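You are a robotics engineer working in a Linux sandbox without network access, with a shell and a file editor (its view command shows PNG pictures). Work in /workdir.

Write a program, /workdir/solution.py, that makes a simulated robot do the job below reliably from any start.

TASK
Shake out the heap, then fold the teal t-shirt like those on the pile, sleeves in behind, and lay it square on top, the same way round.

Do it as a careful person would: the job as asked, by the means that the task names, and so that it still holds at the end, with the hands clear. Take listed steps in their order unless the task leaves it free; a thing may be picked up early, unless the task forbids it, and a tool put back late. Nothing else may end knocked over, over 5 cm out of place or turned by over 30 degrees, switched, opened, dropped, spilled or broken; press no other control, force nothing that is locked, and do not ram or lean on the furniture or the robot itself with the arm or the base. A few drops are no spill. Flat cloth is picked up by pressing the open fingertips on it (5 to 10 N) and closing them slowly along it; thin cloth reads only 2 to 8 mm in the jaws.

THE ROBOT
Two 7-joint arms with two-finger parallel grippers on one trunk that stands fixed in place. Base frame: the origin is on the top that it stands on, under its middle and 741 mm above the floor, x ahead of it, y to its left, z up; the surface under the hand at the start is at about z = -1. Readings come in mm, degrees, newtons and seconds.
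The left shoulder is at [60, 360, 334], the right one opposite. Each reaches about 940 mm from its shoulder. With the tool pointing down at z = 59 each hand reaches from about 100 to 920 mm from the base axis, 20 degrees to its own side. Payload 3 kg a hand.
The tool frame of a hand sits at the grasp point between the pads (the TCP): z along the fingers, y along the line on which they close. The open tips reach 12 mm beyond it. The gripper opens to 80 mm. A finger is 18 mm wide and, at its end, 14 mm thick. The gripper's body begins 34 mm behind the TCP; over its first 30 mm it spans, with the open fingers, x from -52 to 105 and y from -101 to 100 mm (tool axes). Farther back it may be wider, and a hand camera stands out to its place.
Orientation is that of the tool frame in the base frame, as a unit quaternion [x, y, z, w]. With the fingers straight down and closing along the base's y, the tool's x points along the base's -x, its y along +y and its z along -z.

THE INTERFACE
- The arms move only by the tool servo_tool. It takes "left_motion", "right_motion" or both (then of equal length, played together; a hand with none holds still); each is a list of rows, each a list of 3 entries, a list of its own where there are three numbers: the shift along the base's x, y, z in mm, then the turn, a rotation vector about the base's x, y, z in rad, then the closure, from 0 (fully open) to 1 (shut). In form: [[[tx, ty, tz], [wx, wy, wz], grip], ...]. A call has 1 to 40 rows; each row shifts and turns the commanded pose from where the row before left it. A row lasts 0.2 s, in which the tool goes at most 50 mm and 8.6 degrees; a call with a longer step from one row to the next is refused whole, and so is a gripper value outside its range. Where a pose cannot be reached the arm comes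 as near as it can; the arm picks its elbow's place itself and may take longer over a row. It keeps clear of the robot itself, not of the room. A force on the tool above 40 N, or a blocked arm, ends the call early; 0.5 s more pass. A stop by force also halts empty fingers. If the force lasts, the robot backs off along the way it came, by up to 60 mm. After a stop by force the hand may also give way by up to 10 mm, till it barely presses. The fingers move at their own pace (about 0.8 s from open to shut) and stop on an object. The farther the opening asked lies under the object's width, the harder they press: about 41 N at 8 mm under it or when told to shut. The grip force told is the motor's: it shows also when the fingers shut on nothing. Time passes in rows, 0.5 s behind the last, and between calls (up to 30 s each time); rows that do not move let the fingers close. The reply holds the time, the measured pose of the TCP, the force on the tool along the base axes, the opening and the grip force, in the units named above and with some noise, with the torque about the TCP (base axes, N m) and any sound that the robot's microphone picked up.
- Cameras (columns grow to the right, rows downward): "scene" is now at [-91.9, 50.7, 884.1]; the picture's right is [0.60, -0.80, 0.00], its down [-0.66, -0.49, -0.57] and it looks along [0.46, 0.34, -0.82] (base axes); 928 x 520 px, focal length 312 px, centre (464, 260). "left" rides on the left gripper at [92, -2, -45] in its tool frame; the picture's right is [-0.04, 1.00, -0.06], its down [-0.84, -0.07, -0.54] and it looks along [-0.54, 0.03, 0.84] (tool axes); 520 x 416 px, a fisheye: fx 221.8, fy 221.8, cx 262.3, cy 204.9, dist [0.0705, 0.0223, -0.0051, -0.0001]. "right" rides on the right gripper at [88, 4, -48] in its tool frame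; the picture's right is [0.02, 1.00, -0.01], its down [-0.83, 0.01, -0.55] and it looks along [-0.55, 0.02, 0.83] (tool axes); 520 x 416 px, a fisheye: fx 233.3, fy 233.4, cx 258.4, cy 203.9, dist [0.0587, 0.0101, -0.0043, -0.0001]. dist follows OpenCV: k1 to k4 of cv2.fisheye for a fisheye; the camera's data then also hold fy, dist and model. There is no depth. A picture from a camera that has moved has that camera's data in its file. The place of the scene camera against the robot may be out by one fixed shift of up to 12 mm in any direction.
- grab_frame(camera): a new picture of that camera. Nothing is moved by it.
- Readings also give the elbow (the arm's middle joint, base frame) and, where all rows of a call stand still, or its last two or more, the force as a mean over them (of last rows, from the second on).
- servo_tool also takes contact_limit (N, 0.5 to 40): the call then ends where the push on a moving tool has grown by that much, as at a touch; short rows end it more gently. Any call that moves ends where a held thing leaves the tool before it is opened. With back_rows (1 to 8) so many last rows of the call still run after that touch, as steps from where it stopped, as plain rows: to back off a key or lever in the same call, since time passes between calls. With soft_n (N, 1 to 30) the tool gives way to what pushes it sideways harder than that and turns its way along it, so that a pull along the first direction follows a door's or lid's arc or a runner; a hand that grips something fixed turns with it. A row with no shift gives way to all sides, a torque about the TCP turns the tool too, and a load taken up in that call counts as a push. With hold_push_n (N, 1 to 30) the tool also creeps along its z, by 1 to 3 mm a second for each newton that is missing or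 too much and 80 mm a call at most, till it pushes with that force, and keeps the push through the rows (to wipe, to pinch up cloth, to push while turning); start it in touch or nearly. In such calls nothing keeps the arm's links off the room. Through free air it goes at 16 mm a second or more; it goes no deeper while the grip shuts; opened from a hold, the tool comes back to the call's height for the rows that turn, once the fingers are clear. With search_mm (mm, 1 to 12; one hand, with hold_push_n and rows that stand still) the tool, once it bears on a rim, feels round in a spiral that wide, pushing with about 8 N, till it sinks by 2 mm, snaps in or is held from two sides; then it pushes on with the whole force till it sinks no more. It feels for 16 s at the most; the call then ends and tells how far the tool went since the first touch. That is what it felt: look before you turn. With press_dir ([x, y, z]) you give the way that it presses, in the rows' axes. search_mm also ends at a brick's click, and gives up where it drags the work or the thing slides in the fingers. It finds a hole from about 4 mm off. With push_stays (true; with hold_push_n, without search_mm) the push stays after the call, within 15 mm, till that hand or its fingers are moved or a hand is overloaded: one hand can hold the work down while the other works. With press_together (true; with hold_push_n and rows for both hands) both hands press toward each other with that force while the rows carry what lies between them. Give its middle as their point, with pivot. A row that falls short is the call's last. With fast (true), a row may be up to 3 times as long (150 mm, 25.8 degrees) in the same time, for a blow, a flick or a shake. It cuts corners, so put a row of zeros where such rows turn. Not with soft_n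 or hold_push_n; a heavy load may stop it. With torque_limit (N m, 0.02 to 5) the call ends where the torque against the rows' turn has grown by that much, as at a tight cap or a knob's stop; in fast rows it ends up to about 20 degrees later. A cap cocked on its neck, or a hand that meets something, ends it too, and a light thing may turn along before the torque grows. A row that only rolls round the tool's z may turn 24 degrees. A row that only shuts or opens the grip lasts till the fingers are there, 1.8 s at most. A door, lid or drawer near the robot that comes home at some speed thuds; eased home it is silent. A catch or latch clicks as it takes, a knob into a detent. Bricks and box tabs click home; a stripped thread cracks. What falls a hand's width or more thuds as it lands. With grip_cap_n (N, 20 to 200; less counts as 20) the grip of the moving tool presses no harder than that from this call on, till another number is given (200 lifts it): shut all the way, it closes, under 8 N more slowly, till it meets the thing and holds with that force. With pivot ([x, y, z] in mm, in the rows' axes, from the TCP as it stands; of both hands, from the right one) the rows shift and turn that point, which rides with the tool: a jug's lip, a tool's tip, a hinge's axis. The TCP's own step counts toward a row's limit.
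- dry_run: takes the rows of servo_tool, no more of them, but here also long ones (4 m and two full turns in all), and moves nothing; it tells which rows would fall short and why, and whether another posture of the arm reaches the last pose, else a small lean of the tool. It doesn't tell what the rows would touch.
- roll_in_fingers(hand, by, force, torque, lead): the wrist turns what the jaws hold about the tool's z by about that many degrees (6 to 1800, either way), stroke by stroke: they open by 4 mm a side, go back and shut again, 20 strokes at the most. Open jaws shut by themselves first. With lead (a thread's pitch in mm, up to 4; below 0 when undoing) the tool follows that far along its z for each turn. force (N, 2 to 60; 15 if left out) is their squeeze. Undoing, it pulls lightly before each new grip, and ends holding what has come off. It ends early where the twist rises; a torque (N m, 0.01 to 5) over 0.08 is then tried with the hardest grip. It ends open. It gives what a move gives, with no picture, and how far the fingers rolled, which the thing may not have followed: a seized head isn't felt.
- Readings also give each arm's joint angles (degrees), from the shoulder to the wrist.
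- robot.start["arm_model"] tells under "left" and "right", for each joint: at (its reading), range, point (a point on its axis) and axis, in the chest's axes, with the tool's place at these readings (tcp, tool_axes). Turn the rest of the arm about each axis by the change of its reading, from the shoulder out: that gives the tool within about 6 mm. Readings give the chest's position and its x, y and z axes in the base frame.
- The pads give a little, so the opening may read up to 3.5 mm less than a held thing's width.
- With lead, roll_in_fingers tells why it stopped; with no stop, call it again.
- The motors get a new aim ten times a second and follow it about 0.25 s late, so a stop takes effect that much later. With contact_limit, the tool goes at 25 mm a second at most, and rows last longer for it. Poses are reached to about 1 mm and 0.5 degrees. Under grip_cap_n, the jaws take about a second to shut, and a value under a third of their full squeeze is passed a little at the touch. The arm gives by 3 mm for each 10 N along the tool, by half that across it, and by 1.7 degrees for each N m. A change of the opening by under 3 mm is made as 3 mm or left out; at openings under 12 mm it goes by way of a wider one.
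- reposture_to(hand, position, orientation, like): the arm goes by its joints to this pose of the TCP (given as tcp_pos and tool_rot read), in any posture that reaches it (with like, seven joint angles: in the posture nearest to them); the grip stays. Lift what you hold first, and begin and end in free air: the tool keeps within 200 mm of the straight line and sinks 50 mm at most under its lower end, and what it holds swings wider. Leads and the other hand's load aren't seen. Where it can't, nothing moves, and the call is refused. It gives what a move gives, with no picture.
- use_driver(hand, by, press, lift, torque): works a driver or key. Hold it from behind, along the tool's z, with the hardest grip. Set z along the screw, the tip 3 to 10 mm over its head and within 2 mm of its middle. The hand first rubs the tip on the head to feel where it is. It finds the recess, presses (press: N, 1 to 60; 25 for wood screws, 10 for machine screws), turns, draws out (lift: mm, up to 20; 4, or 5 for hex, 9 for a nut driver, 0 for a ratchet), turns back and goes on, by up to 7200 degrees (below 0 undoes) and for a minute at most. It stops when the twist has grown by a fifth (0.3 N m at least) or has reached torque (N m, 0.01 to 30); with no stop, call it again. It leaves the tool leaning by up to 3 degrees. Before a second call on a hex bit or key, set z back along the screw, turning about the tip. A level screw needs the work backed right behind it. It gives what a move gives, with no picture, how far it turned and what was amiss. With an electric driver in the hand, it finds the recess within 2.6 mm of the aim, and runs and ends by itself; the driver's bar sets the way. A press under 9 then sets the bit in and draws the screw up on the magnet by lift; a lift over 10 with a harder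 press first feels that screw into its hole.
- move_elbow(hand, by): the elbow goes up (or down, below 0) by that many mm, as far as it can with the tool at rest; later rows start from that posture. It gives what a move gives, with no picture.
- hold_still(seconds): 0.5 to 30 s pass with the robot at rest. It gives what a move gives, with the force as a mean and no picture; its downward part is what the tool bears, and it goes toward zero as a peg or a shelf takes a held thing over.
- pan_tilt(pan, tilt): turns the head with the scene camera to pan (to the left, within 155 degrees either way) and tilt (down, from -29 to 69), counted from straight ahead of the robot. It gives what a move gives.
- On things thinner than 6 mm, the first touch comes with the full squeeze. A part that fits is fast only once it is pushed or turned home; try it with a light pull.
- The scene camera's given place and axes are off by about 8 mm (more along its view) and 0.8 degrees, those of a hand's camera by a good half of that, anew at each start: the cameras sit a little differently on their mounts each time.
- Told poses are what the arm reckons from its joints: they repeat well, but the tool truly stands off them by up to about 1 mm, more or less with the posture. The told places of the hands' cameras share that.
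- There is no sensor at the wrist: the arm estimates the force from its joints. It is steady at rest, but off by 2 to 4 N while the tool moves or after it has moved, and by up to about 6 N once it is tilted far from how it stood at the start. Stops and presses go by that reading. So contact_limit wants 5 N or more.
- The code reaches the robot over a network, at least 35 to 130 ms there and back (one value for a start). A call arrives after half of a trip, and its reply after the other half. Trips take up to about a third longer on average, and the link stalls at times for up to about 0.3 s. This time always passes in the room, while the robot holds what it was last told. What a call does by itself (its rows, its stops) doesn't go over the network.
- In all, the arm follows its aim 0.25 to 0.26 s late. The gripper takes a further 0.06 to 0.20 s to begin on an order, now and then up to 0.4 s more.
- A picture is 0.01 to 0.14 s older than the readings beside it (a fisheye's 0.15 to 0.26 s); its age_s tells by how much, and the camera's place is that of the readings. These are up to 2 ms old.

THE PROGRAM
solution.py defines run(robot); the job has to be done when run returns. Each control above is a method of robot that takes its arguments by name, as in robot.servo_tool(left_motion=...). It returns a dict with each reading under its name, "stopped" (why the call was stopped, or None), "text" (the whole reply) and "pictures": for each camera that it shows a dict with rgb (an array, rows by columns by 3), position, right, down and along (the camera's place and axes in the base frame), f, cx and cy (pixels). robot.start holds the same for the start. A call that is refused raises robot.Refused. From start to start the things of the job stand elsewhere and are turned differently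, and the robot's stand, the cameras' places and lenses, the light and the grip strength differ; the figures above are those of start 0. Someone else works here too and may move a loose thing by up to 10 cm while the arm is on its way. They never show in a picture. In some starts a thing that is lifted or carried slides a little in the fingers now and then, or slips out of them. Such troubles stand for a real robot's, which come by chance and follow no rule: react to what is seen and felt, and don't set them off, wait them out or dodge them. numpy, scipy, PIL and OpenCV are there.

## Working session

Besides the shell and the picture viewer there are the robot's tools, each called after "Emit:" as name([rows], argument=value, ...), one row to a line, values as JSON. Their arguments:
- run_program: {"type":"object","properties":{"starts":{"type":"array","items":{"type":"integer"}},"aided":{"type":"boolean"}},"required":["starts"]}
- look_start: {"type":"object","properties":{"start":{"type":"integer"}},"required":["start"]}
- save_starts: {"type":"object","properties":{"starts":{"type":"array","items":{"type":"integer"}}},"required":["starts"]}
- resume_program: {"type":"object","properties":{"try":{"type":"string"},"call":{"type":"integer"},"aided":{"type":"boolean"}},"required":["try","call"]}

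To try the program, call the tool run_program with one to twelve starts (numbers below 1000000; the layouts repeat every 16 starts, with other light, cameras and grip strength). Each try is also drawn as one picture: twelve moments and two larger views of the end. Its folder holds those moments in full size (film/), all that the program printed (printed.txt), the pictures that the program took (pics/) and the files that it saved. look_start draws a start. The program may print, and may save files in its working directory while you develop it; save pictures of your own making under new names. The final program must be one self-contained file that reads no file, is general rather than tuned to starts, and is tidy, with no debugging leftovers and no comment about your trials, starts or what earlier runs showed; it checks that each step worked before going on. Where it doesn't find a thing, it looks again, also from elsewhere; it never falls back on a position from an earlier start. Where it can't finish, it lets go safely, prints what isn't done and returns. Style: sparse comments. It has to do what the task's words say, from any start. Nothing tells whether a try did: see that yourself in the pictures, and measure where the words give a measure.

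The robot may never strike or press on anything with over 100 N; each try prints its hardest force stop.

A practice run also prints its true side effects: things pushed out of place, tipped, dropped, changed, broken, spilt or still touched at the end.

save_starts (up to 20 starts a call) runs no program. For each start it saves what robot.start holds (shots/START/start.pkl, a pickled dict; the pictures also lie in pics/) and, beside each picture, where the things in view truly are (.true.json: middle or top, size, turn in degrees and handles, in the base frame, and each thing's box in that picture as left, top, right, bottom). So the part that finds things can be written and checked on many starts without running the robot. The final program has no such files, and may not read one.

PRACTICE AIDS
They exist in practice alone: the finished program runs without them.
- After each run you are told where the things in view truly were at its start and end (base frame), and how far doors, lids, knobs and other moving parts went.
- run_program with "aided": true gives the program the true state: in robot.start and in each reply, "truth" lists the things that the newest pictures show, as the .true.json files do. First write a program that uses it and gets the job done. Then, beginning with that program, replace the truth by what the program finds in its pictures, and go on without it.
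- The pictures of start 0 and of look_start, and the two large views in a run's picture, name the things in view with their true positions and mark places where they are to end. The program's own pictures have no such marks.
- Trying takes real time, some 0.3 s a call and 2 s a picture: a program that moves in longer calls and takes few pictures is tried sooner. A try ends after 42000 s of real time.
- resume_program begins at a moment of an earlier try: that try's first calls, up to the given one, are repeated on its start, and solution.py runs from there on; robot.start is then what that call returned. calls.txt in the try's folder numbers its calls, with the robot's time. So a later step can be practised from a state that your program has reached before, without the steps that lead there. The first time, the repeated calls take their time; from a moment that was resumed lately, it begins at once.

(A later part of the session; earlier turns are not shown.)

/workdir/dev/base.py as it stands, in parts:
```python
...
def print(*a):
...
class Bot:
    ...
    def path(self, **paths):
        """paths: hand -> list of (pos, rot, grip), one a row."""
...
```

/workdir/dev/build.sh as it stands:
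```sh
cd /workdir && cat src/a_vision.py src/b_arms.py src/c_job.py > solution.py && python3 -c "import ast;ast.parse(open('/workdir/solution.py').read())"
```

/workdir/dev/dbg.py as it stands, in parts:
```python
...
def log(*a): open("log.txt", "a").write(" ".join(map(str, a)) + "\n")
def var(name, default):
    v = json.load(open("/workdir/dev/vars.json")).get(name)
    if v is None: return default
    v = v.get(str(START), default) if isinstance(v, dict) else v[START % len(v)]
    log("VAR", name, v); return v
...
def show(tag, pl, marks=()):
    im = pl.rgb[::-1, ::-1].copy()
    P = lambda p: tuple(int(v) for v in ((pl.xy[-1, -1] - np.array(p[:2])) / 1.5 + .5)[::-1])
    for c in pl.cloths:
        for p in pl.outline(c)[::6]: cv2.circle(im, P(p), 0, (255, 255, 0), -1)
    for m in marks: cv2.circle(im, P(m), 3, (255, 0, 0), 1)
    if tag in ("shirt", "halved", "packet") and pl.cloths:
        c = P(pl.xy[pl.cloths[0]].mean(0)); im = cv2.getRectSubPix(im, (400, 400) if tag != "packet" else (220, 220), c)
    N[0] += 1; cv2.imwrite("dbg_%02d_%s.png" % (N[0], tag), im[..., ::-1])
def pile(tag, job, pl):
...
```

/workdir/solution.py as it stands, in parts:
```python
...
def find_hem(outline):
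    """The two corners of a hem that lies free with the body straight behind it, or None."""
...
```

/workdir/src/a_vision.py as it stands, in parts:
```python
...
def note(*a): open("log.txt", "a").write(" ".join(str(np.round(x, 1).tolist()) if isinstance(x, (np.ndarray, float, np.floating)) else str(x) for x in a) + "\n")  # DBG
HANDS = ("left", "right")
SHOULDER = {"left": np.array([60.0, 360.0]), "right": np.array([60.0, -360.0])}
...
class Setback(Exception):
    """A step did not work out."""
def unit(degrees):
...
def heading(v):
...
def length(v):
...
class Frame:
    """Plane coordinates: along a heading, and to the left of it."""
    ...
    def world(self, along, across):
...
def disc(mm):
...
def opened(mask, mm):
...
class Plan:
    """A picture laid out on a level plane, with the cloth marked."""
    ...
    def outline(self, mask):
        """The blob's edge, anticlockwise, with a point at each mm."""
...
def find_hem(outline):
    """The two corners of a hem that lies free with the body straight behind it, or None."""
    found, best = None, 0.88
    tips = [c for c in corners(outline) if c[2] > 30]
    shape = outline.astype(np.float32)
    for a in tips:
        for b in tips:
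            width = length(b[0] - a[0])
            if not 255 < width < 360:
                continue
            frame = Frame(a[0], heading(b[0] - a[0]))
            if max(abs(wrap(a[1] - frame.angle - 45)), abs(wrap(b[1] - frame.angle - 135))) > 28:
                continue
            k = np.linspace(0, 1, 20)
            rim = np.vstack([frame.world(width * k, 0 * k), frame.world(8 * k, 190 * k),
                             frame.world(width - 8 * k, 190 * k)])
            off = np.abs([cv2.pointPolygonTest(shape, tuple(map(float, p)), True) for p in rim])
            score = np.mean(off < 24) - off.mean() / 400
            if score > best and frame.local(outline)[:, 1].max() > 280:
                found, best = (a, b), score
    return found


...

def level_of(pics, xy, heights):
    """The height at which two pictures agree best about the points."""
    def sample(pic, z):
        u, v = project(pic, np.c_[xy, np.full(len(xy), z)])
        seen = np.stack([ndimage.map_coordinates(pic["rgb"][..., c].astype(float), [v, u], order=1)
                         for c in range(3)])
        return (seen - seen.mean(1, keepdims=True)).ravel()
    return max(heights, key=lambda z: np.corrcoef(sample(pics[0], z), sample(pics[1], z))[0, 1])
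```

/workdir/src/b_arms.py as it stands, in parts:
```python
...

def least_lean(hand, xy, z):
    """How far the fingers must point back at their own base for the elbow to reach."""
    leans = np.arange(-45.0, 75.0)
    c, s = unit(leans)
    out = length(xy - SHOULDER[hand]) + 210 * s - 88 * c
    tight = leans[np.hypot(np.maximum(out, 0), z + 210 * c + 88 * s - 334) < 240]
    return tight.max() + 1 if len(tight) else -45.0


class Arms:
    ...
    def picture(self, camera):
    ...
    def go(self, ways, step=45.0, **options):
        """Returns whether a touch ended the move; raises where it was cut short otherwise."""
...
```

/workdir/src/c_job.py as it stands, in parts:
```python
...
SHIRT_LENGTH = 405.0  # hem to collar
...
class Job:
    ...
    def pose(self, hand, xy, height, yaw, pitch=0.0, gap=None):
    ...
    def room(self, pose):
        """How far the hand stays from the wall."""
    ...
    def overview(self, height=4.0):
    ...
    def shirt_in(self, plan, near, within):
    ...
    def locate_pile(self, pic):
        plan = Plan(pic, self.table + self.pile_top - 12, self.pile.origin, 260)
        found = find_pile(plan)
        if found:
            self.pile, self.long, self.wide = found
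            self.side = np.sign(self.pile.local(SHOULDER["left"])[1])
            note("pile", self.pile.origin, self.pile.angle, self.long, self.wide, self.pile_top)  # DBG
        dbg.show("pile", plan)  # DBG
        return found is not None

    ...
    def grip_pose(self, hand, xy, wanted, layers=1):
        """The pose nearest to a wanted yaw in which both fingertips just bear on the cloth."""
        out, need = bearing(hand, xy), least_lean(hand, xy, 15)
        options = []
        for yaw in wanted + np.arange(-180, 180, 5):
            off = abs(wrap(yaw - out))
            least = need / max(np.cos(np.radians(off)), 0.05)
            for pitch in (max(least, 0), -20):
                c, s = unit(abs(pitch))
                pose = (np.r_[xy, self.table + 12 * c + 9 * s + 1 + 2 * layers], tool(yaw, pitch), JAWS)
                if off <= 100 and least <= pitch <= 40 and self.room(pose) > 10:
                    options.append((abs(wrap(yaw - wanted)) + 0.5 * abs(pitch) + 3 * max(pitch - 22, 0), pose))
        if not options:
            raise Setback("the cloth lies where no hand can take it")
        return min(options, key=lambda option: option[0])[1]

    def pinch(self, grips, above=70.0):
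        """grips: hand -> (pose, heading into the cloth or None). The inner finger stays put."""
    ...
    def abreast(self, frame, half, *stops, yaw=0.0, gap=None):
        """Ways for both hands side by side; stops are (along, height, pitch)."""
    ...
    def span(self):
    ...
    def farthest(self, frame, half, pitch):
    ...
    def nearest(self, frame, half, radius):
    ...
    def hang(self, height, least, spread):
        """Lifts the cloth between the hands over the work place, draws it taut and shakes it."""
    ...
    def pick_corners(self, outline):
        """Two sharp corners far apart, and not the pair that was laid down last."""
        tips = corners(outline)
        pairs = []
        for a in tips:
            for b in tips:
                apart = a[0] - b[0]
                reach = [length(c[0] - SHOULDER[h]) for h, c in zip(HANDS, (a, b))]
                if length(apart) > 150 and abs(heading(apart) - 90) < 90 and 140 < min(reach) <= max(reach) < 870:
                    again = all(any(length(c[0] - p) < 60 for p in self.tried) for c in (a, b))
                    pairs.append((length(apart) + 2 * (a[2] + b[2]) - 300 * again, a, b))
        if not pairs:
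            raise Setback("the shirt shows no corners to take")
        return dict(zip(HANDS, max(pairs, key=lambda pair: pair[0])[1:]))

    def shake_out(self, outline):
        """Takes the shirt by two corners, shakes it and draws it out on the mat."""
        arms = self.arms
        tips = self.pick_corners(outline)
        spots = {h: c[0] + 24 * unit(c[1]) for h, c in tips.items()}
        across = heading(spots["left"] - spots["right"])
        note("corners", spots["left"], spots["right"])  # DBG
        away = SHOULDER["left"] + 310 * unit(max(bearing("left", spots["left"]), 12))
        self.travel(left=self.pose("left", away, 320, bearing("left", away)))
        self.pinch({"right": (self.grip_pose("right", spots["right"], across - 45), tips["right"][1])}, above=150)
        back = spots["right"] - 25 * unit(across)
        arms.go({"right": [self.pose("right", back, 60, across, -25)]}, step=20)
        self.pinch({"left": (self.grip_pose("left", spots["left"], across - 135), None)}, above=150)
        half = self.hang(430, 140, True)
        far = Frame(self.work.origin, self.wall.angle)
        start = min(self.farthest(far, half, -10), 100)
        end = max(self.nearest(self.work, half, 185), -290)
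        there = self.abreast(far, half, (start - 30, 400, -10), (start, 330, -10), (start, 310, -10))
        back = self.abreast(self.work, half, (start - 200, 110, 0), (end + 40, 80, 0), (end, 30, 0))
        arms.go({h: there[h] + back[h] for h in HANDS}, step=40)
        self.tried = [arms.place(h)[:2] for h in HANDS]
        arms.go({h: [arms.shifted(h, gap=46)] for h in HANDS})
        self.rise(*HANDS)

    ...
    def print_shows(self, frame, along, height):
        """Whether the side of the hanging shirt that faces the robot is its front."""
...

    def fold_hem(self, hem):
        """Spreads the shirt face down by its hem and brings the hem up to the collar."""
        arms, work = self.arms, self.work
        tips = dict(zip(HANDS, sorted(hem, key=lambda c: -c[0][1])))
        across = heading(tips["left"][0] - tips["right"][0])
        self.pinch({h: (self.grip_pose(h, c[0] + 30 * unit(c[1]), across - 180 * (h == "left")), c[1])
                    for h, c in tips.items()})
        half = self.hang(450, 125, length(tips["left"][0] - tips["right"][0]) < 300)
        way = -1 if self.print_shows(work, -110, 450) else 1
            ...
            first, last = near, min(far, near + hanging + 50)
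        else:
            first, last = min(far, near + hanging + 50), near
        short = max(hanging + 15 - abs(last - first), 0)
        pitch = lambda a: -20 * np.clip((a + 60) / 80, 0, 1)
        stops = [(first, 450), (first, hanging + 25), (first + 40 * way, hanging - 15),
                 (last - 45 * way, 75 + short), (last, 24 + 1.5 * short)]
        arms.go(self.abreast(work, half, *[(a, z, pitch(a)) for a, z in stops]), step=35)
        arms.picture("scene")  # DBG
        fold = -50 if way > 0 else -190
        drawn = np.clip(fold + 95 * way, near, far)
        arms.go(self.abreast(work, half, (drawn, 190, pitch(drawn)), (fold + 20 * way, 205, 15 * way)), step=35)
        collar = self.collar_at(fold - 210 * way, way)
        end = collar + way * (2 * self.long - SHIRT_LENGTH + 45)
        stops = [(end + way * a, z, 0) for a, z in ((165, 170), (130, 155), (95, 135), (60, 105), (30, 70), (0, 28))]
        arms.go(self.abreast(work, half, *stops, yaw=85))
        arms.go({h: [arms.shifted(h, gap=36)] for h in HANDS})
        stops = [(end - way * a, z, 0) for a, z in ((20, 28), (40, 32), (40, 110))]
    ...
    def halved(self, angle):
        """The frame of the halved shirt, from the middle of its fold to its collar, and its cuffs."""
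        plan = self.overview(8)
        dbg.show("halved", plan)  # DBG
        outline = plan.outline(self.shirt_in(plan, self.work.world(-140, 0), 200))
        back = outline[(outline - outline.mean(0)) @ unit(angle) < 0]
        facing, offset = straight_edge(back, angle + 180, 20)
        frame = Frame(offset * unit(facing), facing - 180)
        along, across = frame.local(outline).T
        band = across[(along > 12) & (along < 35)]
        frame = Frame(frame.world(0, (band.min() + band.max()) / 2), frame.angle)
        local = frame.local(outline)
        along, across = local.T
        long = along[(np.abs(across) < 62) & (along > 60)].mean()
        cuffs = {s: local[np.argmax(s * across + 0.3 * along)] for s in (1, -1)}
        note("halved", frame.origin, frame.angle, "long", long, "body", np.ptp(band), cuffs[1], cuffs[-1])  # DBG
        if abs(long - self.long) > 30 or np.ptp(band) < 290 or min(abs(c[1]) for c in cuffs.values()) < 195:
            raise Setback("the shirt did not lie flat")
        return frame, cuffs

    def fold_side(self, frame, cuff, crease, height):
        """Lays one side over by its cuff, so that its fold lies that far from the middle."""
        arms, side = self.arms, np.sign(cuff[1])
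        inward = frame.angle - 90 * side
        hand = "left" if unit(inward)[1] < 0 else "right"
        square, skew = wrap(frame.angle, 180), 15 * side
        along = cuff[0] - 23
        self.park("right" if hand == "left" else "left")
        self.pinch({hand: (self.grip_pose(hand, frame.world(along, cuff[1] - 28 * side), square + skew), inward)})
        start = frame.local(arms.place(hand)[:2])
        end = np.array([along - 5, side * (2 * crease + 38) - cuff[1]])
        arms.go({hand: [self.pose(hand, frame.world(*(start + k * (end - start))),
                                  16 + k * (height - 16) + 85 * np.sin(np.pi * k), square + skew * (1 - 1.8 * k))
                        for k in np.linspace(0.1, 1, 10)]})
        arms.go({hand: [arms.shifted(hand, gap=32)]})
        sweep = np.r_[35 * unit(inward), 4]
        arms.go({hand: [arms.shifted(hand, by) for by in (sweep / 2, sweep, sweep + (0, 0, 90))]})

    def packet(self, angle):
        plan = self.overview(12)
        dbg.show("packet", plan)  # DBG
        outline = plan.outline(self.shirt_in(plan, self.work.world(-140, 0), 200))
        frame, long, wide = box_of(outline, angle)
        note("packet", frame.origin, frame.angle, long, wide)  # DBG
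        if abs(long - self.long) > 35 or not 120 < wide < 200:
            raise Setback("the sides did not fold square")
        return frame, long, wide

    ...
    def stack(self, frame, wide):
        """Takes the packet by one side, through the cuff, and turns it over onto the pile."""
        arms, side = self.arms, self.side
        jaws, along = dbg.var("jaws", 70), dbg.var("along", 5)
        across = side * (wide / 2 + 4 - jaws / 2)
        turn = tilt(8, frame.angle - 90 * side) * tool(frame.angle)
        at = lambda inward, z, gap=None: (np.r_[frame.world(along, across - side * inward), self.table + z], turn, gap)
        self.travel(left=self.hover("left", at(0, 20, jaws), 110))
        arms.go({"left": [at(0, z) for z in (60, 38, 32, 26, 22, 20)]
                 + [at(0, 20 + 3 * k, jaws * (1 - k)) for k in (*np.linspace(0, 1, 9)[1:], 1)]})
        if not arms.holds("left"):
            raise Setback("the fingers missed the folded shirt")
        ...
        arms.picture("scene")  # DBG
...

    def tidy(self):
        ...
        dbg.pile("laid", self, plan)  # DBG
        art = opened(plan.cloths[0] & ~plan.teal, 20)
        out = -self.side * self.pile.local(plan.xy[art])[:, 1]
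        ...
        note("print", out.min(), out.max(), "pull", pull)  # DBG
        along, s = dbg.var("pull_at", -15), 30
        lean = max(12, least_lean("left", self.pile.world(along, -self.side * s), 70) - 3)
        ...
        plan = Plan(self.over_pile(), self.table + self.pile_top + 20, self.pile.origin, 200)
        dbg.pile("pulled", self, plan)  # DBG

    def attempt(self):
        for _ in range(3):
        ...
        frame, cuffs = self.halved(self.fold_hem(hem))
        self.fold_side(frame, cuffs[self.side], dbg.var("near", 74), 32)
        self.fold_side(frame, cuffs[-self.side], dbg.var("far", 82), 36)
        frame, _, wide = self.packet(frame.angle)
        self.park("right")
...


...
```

View /tmp/a.png

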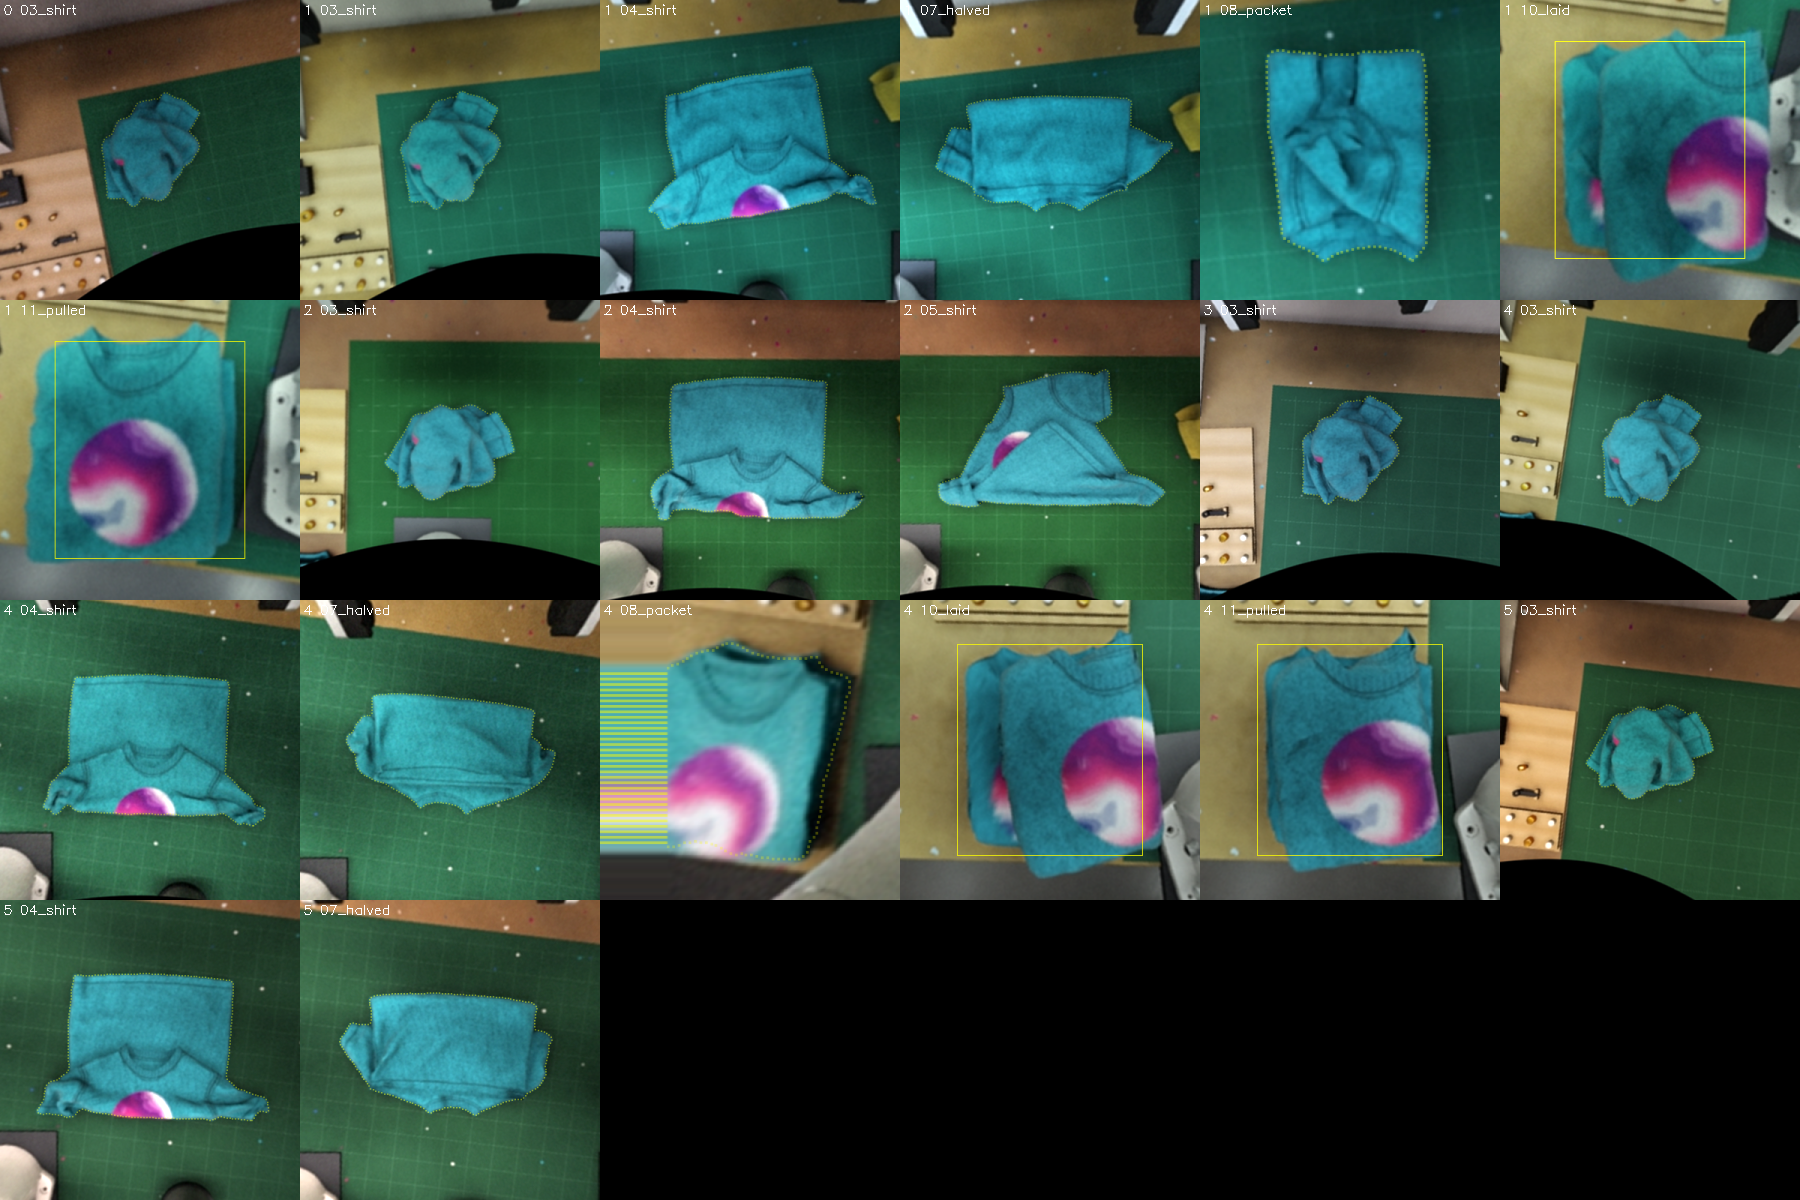

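View /workdir/runs/056_start1/film.png

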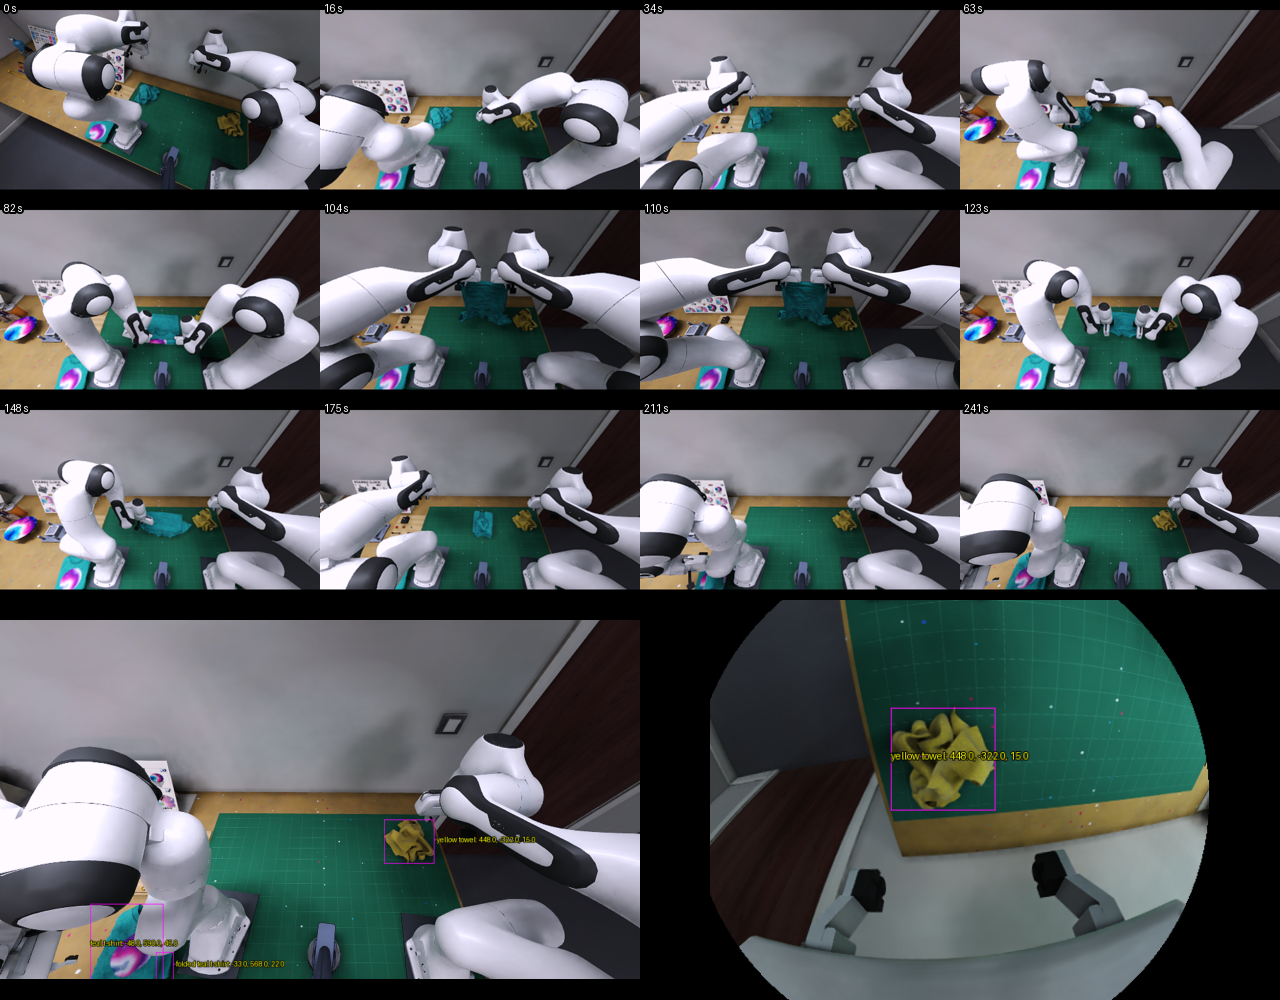

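```bash
cd /workdir && for s in 4 5; do echo == $s; grep -v '^  \.' runs/056_start$s/log.txt | grep -v piletruth | cut -c1-230 | uniq; done; grep -B3 -A2 "falls short\|fell short\|short" runs/056_start0/log.txt | head -20 | cut -c1-400; grep -B3 -A2 "falls short\|fell short\|short" runs/056_start3/log.txt | head -8 | cut -c1-400; grep piletruth runs/056_start4/log.txt | tail -2
```

```text
== 4
   truth corners (280,304,-4)(458,167,1)(494,250,-6)(299,357,-4) top 104 own (312,253,-6)(381,276,-6)(456,186,-6)(320,338,-6) neck (475,268,-2) open 0.21
survey -7.0 wall -8.0 586.9 work [500.0, 35.0]
straighten left [-61.4, -21.3, -26.5, 139.7, -6.5, 87.7, 7.7] [-86.9, -19.0, -2.8, 139.8, -0.4, 87.2, 0.7]
   truth corners (280,304,-4)(458,167,1)(494,250,-6)(299,357,-4) top 104 own (312,253,-6)(381,276,-6)(456,186,-6)(320,338,-6) neck (475,268,-2) open 0.21
pile [156.3, 561.0] -6.9 211.7 184.8 30.0
straighten left [-37.8, -50.1, 23.4, 159.7, 19.3, 69.4, -17.3] [-12.1, -46.5, -0.3, 160.6, 0.3, 66.1, -0.1]
   truth corners (280,304,-4)(458,167,1)(494,250,-6)(299,357,-4) top 104 own (312,253,-6)(381,276,-6)(456,186,-6)(320,338,-6) neck (475,268,-2) open 0.21
corners [314.1, 337.3] [453.3, 188.7]
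straighten right [-8.6, -34.7, 38.4, 130.7, 20.9, 78.4, 23.2] [37.4, -25.9, 1.4, 131.6, 0.3, 74.2, 41.6]
   truth corners (195,258,-4)(186,-168,-1)(462,-96,-1)(472,214,-4) top 32 own (472,214,-4)(462,-96,-1)(203,-159,1)(231,257,8) neck (328,54,-1) open 0.63
   truth corners (356,207,131)(350,-134,118)(379,-147,126)(383,222,140) top 446 own (392,186,422)(364,-103,426)(370,-142,118)(372,205,134) neck (408,47,50) open 0.13
pink 0.0
   truth corners (307,240,7)(278,-123,1)(607,-103,7)(607,173,-6) top 31 own (591,177,1)(564,-116,-5)(329,-140,-6)(347,231,-4) neck (229,63,-6) open 0.83
   truth corners (343,235,7)(310,-123,-2)(482,-97,174)(462,211,10) top 202 own (467,182,180)(440,-109,186)(358,-147,-5)(383,228,-4) neck (271,63,-6) open 0.50
collar -260 [-238.4, -237.3]
straighten left [-49.8, -54.9, 33.8, 158.6, 28.2, 73.6, -25.6] [-11.7, -46.2, -0.5, 160.3, -0.2, 66.1, 0.2]
straighten right [-72.2, -23.6, 106.0, 102.6, 33.4, 91.9, 26.0] [22.2, 8.7, 22.9, 104.7, 11.9, 83.2, 42.0]
   truth corners (344,237,3)(306,-126,-6)(456,-120,-6)(486,208,2) top 27 own (334,184,14)(323,-107,15)(358,-150,-6)(385,228,-4) neck (269,63,-6) open 0.50
halved [474.7, 43.4] 173.8 long 215.5 body 326.3 [115.5, 208.7] [108.5, -204.5]
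   truth corners (283,139,0)(246,15,-3)(475,-22,7)(491,117,4) top 53 own (314,107,1)(319,55,4)(371,71,33)(376,69,8) neck (269,64,-6) open 0.23
packet [370.3, 63.0] 174.1 215.5 147.7
straighten left [-24.8, -28.4, -39.7, 153.1, -14.0, 78.5, 14.6] [-63.0, -22.3, -1.7, 153.7, -0.4, 76.3, 0.3]
   truth corners (283,139,0)(246,15,-3)(475,-22,7)(491,117,4) top 53 own (314,107,1)(319,55,4)(371,71,33)(376,69,8) neck (269,64,-6) open 0.23
pile [155.8, 561.5] -7.1 211.3 184.5 30.0
   truth corners (168,-472,234)(149,-511,172)(377,-527,159)(370,-446,248) top 292 own (216,-487,252)(220,-505,230)(277,-501,258)(280,-505,242) neck (179,-469,190) open 0.11
   truth corners (-99,-65,131)(-108,-113,172)(108,-131,109)(122,-112,95) top 207 own (62,-99,181)(52,-112,147)(-4,-95,181)(-8,-105,168) neck (101,-133,137) open 0.11
   truth corners (-104,20,76)(-96,-111,34)(121,-75,35)(76,49,53) top 89 own (61,16,60)(54,-10,49)(-4,26,43)(-9,3,40) neck (100,-45,41) open 0.21
print -110.7 59.7 pull 15.0
straighten left [-43.3, -23.4, -21.0, 153.4, -6.8, 76.9, 6.7] [-62.7, -21.8, -1.7, 153.5, -0.7, 76.4, 0.5]
   truth corners (-105,58,63)(-101,-84,52)(126,-52,37)(71,79,40) top 73 own (59,44,56)(53,11,50)(-3,41,34)(-9,21,29) neck (97,-16,37) open 0.21
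== 5
   truth corners (411,357,-3)(480,143,2)(557,191,-5)(457,389,-3) top 105 own (409,297,-5)(478,276,-5)(489,160,-5)(463,362,-5) neck (551,216,-1) open 0.20
survey -6.0 wall -6.7 609.8 work [500.0, 35.0]
straighten left [-44.6, -26.0, -42.1, 139.3, -11.8, 89.1, 13.8] [-87.7, -19.2, -2.4, 139.8, -0.3, 87.2, 0.1]
   truth corners (411,357,-3)(480,143,2)(557,191,-5)(457,389,-3) top 105 own (409,297,-5)(478,276,-5)(489,160,-5)(463,362,-5) neck (551,216,-1) open 0.20
pile [145.0, 557.4] -4.7 211.1 184.9 37.0
straighten left [-38.1, -50.3, 23.5, 159.6, 19.5, 69.7, -17.8] [-11.9, -46.4, -0.5, 160.3, 0.2, 66.3, -0.3]
   truth corners (411,357,-3)(480,143,2)(557,191,-5)(457,389,-3) top 105 own (409,297,-5)(478,276,-5)(489,160,-5)(463,362,-5) neck (551,216,-1) open 0.20
corners [462.0, 366.5] [494.9, 158.4]
straighten right [-13.7, -36.6, 41.8, 130.1, 23.6, 80.2, 20.1] [37.1, -25.4, 1.5, 131.1, 0.6, 75.1, 40.8]
   truth corners (203,285,17)(204,-158,6)(455,-87,4)(467,221,2) top 29 own (467,221,2)(455,-87,4)(213,-149,-1)(218,268,9) neck (318,70,-1) open 0.63
   truth corners (382,239,116)(342,-118,104)(391,-145,119)(408,241,124) top 449 own (379,177,434)(370,-102,435)(382,-139,108)(393,234,112) neck (421,36,38) open 0.13
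pink 0.0
   truth corners (266,199,8)(266,-140,9)(608,-104,10)(619,166,16) top 26 own (580,169,1)(572,-113,4)(328,-120,-5)(331,216,-5) neck (215,34,-5) open 0.86
   truth corners (300,197,6)(297,-137,8)(485,-97,185)(498,169,190) top 204 own (453,175,193)(446,-108,192)(359,-119,-5)(365,214,-5) neck (252,35,-5) open 0.54
   truth corners (300,197,6)(297,-137,8)(485,-97,185)(498,169,190) top 204 own (453,175,193)(446,-108,192)(359,-119,-5)(365,214,-5) neck (252,35,-5) open 0.53
collar -260 [-256.9, -251.1]
straighten left [-48.7, -55.0, 32.8, 158.8, 27.5, 73.3, -24.9] [-12.2, -46.8, 0.1, 160.5, 0.1, 66.1, -0.1]
straighten right [-72.0, -22.4, 106.3, 103.1, 32.8, 91.2, 26.9] [22.6, 8.6, 22.4, 104.5, 12.2, 83.4, 42.4]
   truth corners (287,195,7)(294,-140,-2)(453,-132,-3)(467,198,-3) top 24 own (288,195,17)(274,-102,22)(358,-120,-5)(365,215,-5) neck (249,36,-5) open 0.51
halved [481.8, 32.2] 176.6 long 229.5 body 335.9 [149.4, 193.2] [108.5, -221.4]
SETBACK the shirt did not lie flat Traceback (most recent call last):
  File "solution.py", line 836, in run
    job.attempt()
    ~~~~~~~~~~~^^
  File "solution.py", line 819, in attempt
    frame, cuffs = self.halved(self.fold_hem(hem))
                   ~~~~~~~~~~~^^^^^^^^^^^^^^^^^^^^
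  File "solution.py", line 724, in halved
    raise Setback("the shirt did not lie flat")
<run_path>.Setback: the shirt did not lie flat

left_joint angles: [-26.1, -44.3, -8.7, 159.4, -6.8, 64.7, 6.2]
left_elbow: [-91.2, 300.1, 617.1]
ri
SETBACK an arm fell short of its pose Traceback (most recent call last):
  File "solution.py", line 836, in run
    job.attempt()
--
    self.arms.go({h: self.route(h, g) for h, g in goals.items()})
    ~~~~~~~~~~~~^^^^^^^^^^^^^^^^^^^^^^^^^^^^^^^^^^^^^^^^^^^^^^^^^
  File "solution.py", line 330, in go
    raise Setback("an arm fell short of its pose")
<run_path>.Setback: an arm fell short of its pose

  .let_go<run t=47/36 l[313, 540, 320] g59.9 f[1, -2, 0] q[-26, -44, -9, 159, -7, 65, 6] 
left_grip_force: 0.0
left_joint angles: [-11.1, -43.9, -0.7, 160.2, -0.6, 63.4, 0.4]
left_elbow: [-97.1, 329.9, 618.8]
SETBACK an arm fell short of its pose Traceback (most recent call last):
  File "solution.py", line 836, in run
    job.attempt()
--
    self.arms.go({h: self.route(h, g) for h, g in goals.items()})
   piletruth corners (-110,70,17)(-112,-66,19)(91,-89,28)(91,95,13) top 33
   piletruth corners (-108,-56,4)(91,-87,9)(124,69,8)(-101,81,6) top 13
```

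```bash
cd /workdir && python3 dev/m.py 056 halved 3 600; ls runs/ | tr '\n' ' '; ls runs/018_start0; cat runs/018_start0/printed.txt | cut -c1-260 | tail -30
```

```text
002_start10 003_start0 004_start0 005_start0 006_start0 007_start0 008_start11 008_start15 008_start4 008_start9 009_start0 010_start0 011_start0 012_start0 013_start0 014_start0 015_start0 016_start0 017_start0 018_start0 019_start0 020_start0 021_start0 022_start0 023_start0 024_start0 025_start0 026_start0 027_start0 028_start0 029_start0 030_start0 031_start0 032_start0 033_start0 034_start0 035_start0 036_start0 037_start0 038_start0 039_start0 040_start0 041_start0 042_start0 043_start0 044_start0 045_start0 046_start0 047_start0 048_start0 049_start0 050_start0 051_start0 052_start0 053_start0 056_start0 056_start1 056_start2 056_start3 056_start4 056_start5 calls.txt
film
film.png
log.txt
pics
printed.txt
solution.py
```

View /tmp/a.png

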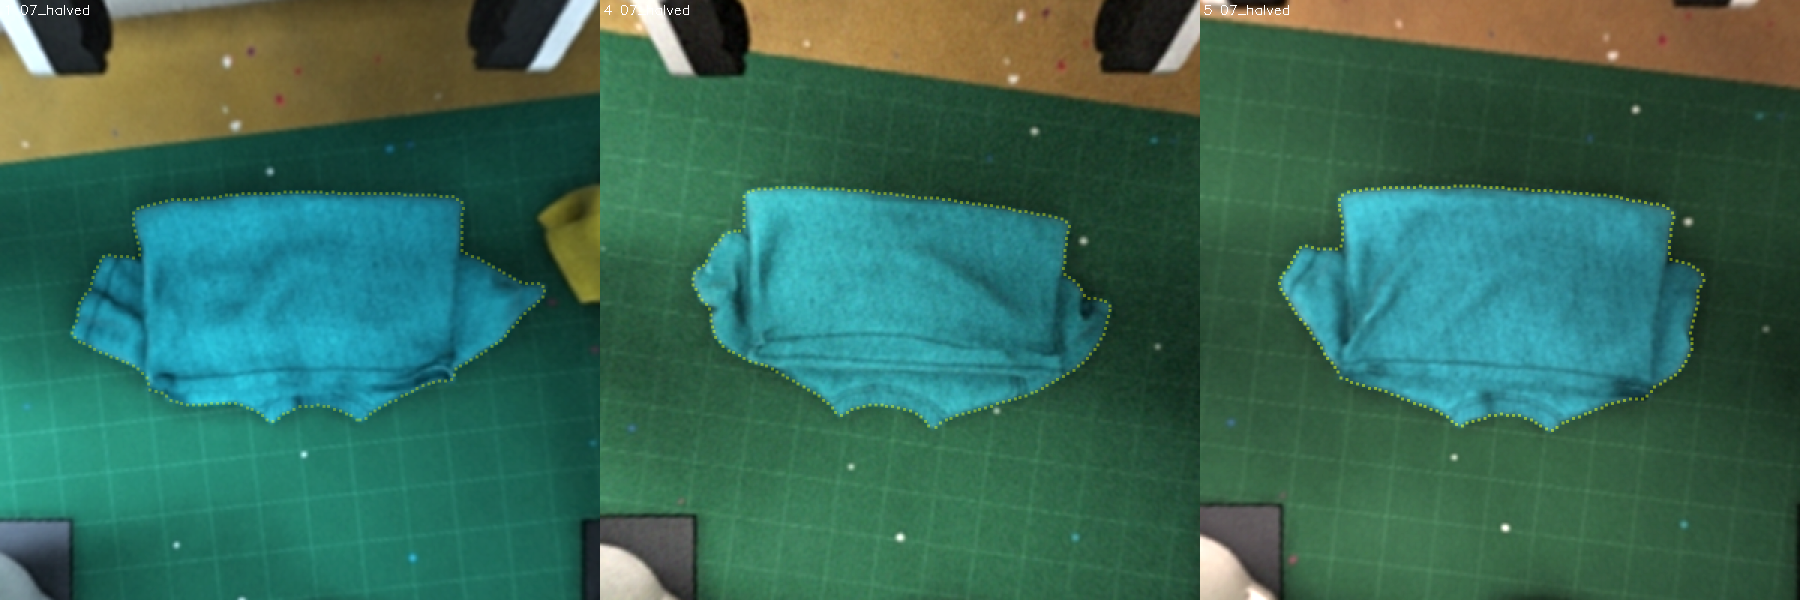

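```bash
cd /workdir && tail -32 runs/018_start0/solution.py | cut -c1-220; grep -i "truth\|own" runs/018_start0/log.txt | cut -c1-200 | tail -12; python3 dev/m.py 056 collar 6 300
```

```text
def pathb(b, pts, **kw):
    w = [both(*p) for p in pts]
    b.path(left=[q["left"] for q in w], right=[q["right"] for q in w], **kw)

def press_pinch(b, goals, z0=0, width=44, n=6, above=70, depth=13.0):
    """goals: hand -> (xy, rot, extra height)"""
    g0 = 1 - width / 80
    b.move(**{h: ([*g[0], z0 + above], g[1], g0) for h, g in goals.items()})
    b.move(**{h: ([*g[0], z0 + 24 + g[2]], g[1], g0) for h, g in goals.items()}, step=30)
    b.say("near")
    b.move(**{h: ([*g[0], z0 + depth + g[2]], g[1], g0) for h, g in goals.items()}, step=6)
    b.say("low")
    rows = [[[0, 0, 0], [0, 0, 0], float(g)] for g in np.linspace(g0, 1, n + 1)[1:]]
    b.play({h: rows for h in goals})
    b.say("pinch")


def run(robot):
    import time
    t0 = time.time()
    b = Bot(robot)
    b.move(right=([330, -150, 200], tool(40, 15, 220)))
    b.pinch("right", [288, -165], 0, tool(40, 15, 220), n=6)
    b.move(right=([255, -172, 45], tool(45, 20, 225)), step=25)
    b.move(right=([228, -176, 22], tool(50, 25, 230)), step=25)
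    b.move(right=([228, -176, 17],), step=25)
    release(b, ["right"], w=46)
    b.move(right=([330, -100, 250],))
    view(b)
    print(time.time() - t0)
   truth None {'corners': [[216.0, -192.0, 3.0], [556.0, -101.0, 3.0], [537.0, 216.0, 4.0], [208.0, 267.0, 6.0]], 'top_z': 20.0, 'own_corners': [[537.0, 216.0, 4.0], [556.0, -101.0, 3.0], [220.0, -183
```

View /tmp/a.png

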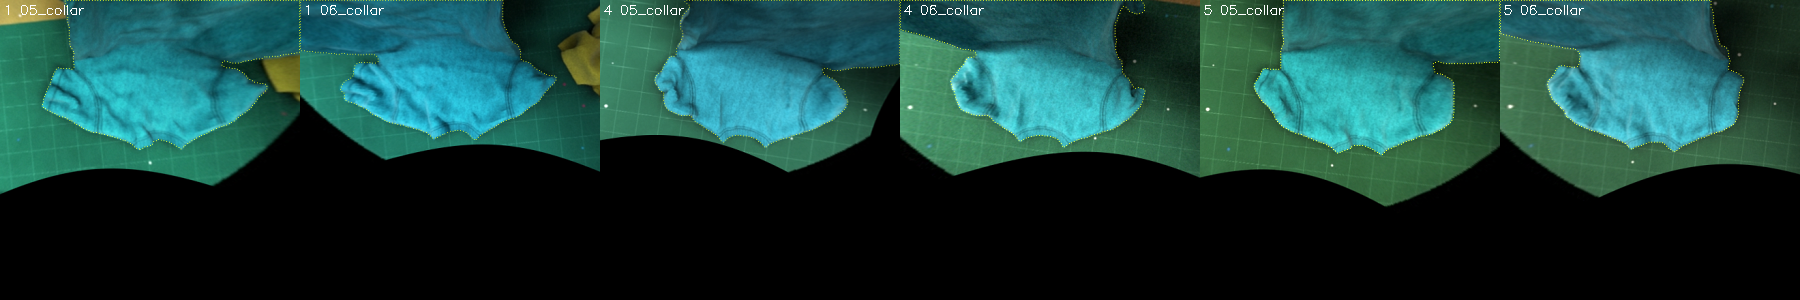

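```bash
cd /workdir && cat > dev/rep.py <<'E'
def rep(f, a, b):
    p='/workdir/src/'+{'a':'a_vision','b':'b_arms','c':'c_job'}[f]+'.py'; s=open(p).read()
    assert s.count(a)==1, (s.count(a), a[:70]); open(p,'w').write(s.replace(a,b))
def between(f, a, z, b):
    p='/workdir/src/'+{'a':'a_vision','b':'b_arms','c':'c_job'}[f]+'.py'; s=open(p).read()
    assert s.count(a)==1, (s.count(a), a[:70]); i=s.index(a); j=s.index(z,i+1) if z else len(s); open(p,'w').write(s[:i]+b+s[j:])
E
cat > /tmp/p.py <<'E'
import sys; sys.path.insert(0,'/workdir/dev')
from rep import *
rep('a','frame.world(8 * k, 190 * k)','frame.world(8 * k, 155 * k)')
rep('a','frame.world(width - 8 * k, 190 * k)','frame.world(width - 8 * k, 155 * k)')
rep('a','[:, 1].max() > 280','[:, 1].max() > 230')
rep('a','def level_of(','''def find_print(plan, radius):
    """The middle of the round print that shows the most of itself."""
    art = opened(np.any(plan.cloths, 0) & ~plan.teal, 12).astype(np.float32)
    inner, outer = (cv2.filter2D(art - plan.teal, -1, disc(2 * r).astype(np.float32)) for r in (radius, radius + 12))
    return plan.xy.reshape(-1, 2)[np.argmax(2 * inner - outer)]


def level_of(''')
rep('b','def least_lean(','''def stretch(hand, pose):
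    """How far the wrist is from the shoulder."""
    x, y, z = pose[1].inv().apply(np.r_[SHOULDER[hand], 334] - pose[0])
    return np.hypot(np.hypot(x, y) - 88, z + 210)


def least_lean(''')
rep('c','''            for pitch in (max(least, 0), -20):''','''            for pitch in (max(least, 0), -22):''')
rep('c','''and self.room(pose) > 10:''','''and self.room(pose) > 10 and stretch(hand, pose) < 712:''')
rep('c','''        back = spots["right"] - 25 * unit(across)
''','''        reach = spots["right"] - SHOULDER["right"]
        back = spots["right"] - 25 * unit(across) - reach * max(1 - 790 / length(reach), 0)
''')
rep('c','max(reach) < 870','max(reach) < 850')
between('c','    def fold_hem(self, hem):','        arms.picture("scene")  # DBG\n        fold =','''    def fold_hem(self, hem, outline):
        """Spreads the shirt face down by its hem and brings the hem up to the collar."""
        arms, work = self.arms, self.work
        tips = dict(zip(HANDS, sorted(hem, key=lambda c: -c[0][1])))
        across = heading(tips["left"][0] - tips["right"][0])
        self.pinch({h: (self.grip_pose(h, c[0] + 30 * unit(c[1]), across - 180 * (h == "left")), c[1])
                    for h, c in tips.items()})
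        pitch = lambda a: -20 * np.clip((a + 60) / 80, 0, 1)
        hanging = SHIRT_LENGTH - 20
        semi = dbg.var("semi", 0)
        if semi:
            half, way = self.span(), 1
        else:
            half = self.hang(450, 125, length(tips["left"][0] - tips["right"][0]) < 300)
            way = -1 if self.print_shows(work, -110, 450) else 1
        near, far = self.nearest(work, half, 195), self.farthest(work, half, -20)
        if way > 0:
            first, last = near, min(far, near + hanging + 70)
        else:
            first, last = min(far, near + hanging + 70), near
        short = max(hanging + 45 - abs(last - first), 0)
        if semi:
            along, side = Frame((hem[0][0] + hem[1][0]) / 2, across + 90).local(outline).T
            depth = along[np.abs(side) < 80].max() - 35
            foot = min(first + 115, far - depth)
            stops = [(foot + depth, 40), (foot + 0.75 * depth, 0.7 * depth), (foot + 0.3 * depth, depth + 10), (foot - 25, depth + semi), (foot + 50, depth + semi)]
            note("depth", depth)  # DBG
        else:
            z = dbg.var("drag", 300)
            stops = [(first, 450), (first, hanging + 25), (first + 40 * way, hanging - 15),
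                     (first + (400 - z) * way, z), (first + (490 - z) * way, z - 10)]
        stops += [(last - 45 * way, 85 + short), (last, 24 + 1.2 * short)]
        arms.go(self.abreast(work, half, *[(a, z, pitch(a)) for a, z in stops]), step=35)
''')
rep('c','self.fold_hem(hem))','self.fold_hem(hem, outline))')
rep('c','''        frame = Frame(frame.world(0, (band.min() + band.max()) / 2), frame.angle)
''','''        middle = (band.min() + band.max()) / 2
        neck = [across[np.argmax(along * (np.abs(across - middle - 50 * s) < 40))] for s in (1, -1)]
        note("neck", np.array(neck) - middle)  # DBG
        frame = Frame(frame.world(0, (middle + sum(neck)) / 3), frame.angle)
''')
rep('c','for c in cuffs.values()) < 195','for c in cuffs.values()) < 180')
between('c','    def fold_side(self','        arms, side =','''    def fold_side(self, frame, cuff, beyond, height):
        """Lays one side over by its cuff, which is let go that far beyond the middle."""
''')
rep('c','side * (2 * crease + 38) - cuff[1]])','-side * beyond])')
between('c','        self.fold_side(frame, cuffs[self.side]','        frame, _, wide','''        self.fold_side(frame, cuffs[self.side], abs(cuffs[self.side][1]) - 38 - 2 * dbg.var("near", 66), 32)
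        crease, cuff = self.one_side_in(frame)
        self.fold_side(frame, cuff, crease - dbg.var("inside", 42), 36)
''')
rep('c','    def packet(self, angle):','''    def one_side_in(self, frame):
        """How far the first side's fold lies from the middle, and where the other cuff is."""
        plan = self.overview(10)
        dbg.show("side", plan)  # DBG
        local = frame.local(plan.outline(self.shirt_in(plan, self.work.world(-140, 0), 200)))
        along, out = local[:, 0], self.side * local[:, 1]
        crease = np.median(out[(out > 0) & (along > 60) & (along < 160)])
        note("crease", crease)  # DBG
        if not 40 < crease < 110:
            raise Setback("the first side did not fold over")
        return crease, local[np.argmax(0.3 * along - out)]

    def packet(self, angle):''')
between('c','        art = opened(plan.cloths[0] & ~plan.teal, 20)','        along, s = dbg','''        off = self.side * (self.pile.local(find_print(plan, 60)) - self.art)[1]
        pull = np.clip(off - 14, 5, 75)
        note("print", off, "pull", pull)  # DBG
''')
rep('c','''            note("pile", self.pile''','''            self.art = self.pile.local(find_print(Plan(pic, self.table + self.pile_top, self.pile.origin, 200), 60))
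            note("pile", self.art, self.pile''')
rep('c','''        dbg.pile("pulled", self, plan)  # DBG
''','''        dbg.pile("pulled", self, plan)  # DBG
        note("print", self.pile.local(find_print(plan, 60)) - self.art)  # DBG
''')
rep('c','dbg.var("along", 5)','dbg.var("along", 0)')
E
python3 /tmp/p.py && python3 - <<'E'
p='/workdir/dev/dbg.py'; s=open(p).read()
s=s.replace('''if tag in ("shirt", "halved", "packet") and pl.cloths:
        c = P(pl.xy[pl.cloths[0]].mean(0));''','''if tag in ("shirt", "halved", "packet", "side") and pl.cloths:
        c = P(min((pl.xy[m].mean(0) for m in pl.cloths), key=lambda m: np.linalg.norm(m - (400, 100))));''')
open(p,'w').write(s)
E
cat > dev/s.sh <<'E'
# s.sh RUN pattern : matching log lines for each start
for d in $(ls -d /workdir/runs/$1_* | sort -t t -k3 -n); do echo "== ${d##*start}"; grep -E "$2" $d/log.txt | uniq | cut -c1-${3:-200}; done
E
echo '{"semi": [0, 45, 0, 45, 0, 70], "drag": [300, 0, 270, 0, 320, 0]}' > dev/vars.json; bash dev/build.sh; ls runs/056_start4/pics | tail -30 | tr '\n' ' '; cat dev/t2.py | head -20
```

```text
018_left.json 018_left.png 023_right.json 023_right.png 027_left.json 027_left.png 051_right.json 051_right.png 059_scene.json 059_scene.png 062_scene.json 062_scene.png 064_left.json 064_left.png 065_right.json 065_right.png 076_right.json 076_right.png 093_right.json 093_right.png 098_left.json 098_left.png 103_scene.json 103_scene.png 107_left.json 107_left.png 113_left.json 113_left.png 122_left.json 122_left.png from t1 import *
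ims=[]
for r in ['003_start0','008_start4','008_start9','008_start11','008_start15']:
    fs=sorted(glob.glob(f'runs/{r}/*_left.pkl'))
    d=pickle.load(open(fs[-1 if r[:3]=='008' else -2],'rb'))
    T=[x for x in d['truth'] if 'folded' in x['name']]
    t=max(T,key=lambda t:t['top_z'],default=dict(top_z=33,centre=[-135,635],corners=[[0,0,0]])); c=t['centre']
    pl=Plan(d['pic'],t['top_z']-12,c,160)
    f,L,W=find_pile(pl) or (Frame(c[:2],0),0,0)
    print(r,d['pic']['position'],f.origin.round(),round(f.angle,1),round(L),round(W),c,t['top_z'],f.local(np.array(t['corners'])[:,:2]).round().tolist(),{k:v for k,v in t.items() if k not in('corners','centre','box','name')})
    ims.append(draw(pl,t['corners'],k=2.6))
vis.save(grid(ims,3))
```

```bash
cd /workdir && cat > dev/off.py <<'E'
import sys,json,glob,cv2,numpy as np
sys.path.insert(0,'/workdir')
from solution import *
def load(f):
    p=json.load(open(f[:-4]+'.json')); p['rgb']=cv2.imread(f)[...,::-1].copy(); return p
E
cat runs/056_start4/pics/098_left.json; ls runs/056_start2/pics runs/056_start1/pics | grep png | tr '\n' ' '; cd dev; python3 - <<'E'
from off import *
R='/workdir/runs/056_start4/pics/'
F=Frame([155.8,561.5],-7.1)
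for n,z in (('098',23),('113',43),('122',43)):
    print(F.local(find_print(Plan(load(R+n+'_left.png'),z,F.origin,200),60)))
for f in sorted(glob.glob('/workdir/runs/056_start2/pics/*right.png')):
    pl=Plan(load(f),3,(400,100),560)
    print(f[-14:],[find_hem(pl.outline(m)) is not None for m in pl.cloths])
E
```

```text
{"position": [158.4, 563.0, 320.9], "right": [-0.8674, 0.4976, -0.0087], "down": [0.4894, 0.8563, 0.1651], "along": [0.0896, 0.1389, -0.9863], "f": 233.3, "cx": 255.5, "cy": 212.3, "fy": 233.4, "dist": [0.0527, 0.0091, -0.0067, 0.0006], "model": "fisheye", "age_s": 0.191}000_left.png 000_right.png 000_scene.png 004_right.png 013_left.png 015_left.png 018_left.png 023_right.png 027_left.png 052_right.png 064_scene.png 067_scene.png 069_left.png 070_right.png 080_right.png 098_right.png 103_left.png 109_scene.png 114_left.png 119_left.png 128_left.png 000_left.png 000_right.png 000_scene.png 005_right.png 013_left.png 016_left.png 018_left.png 023_right.png 027_left.png 051_right.png 075_right.png [-43.22471991   3.18175871]
[-29.67451765 -69.19843208]
[-31.33257722 -31.61517998]
/000_right.png [False]
/005_right.png [False]
/023_right.png [False]
/051_right.png [True]
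/075_right.png [False]
```

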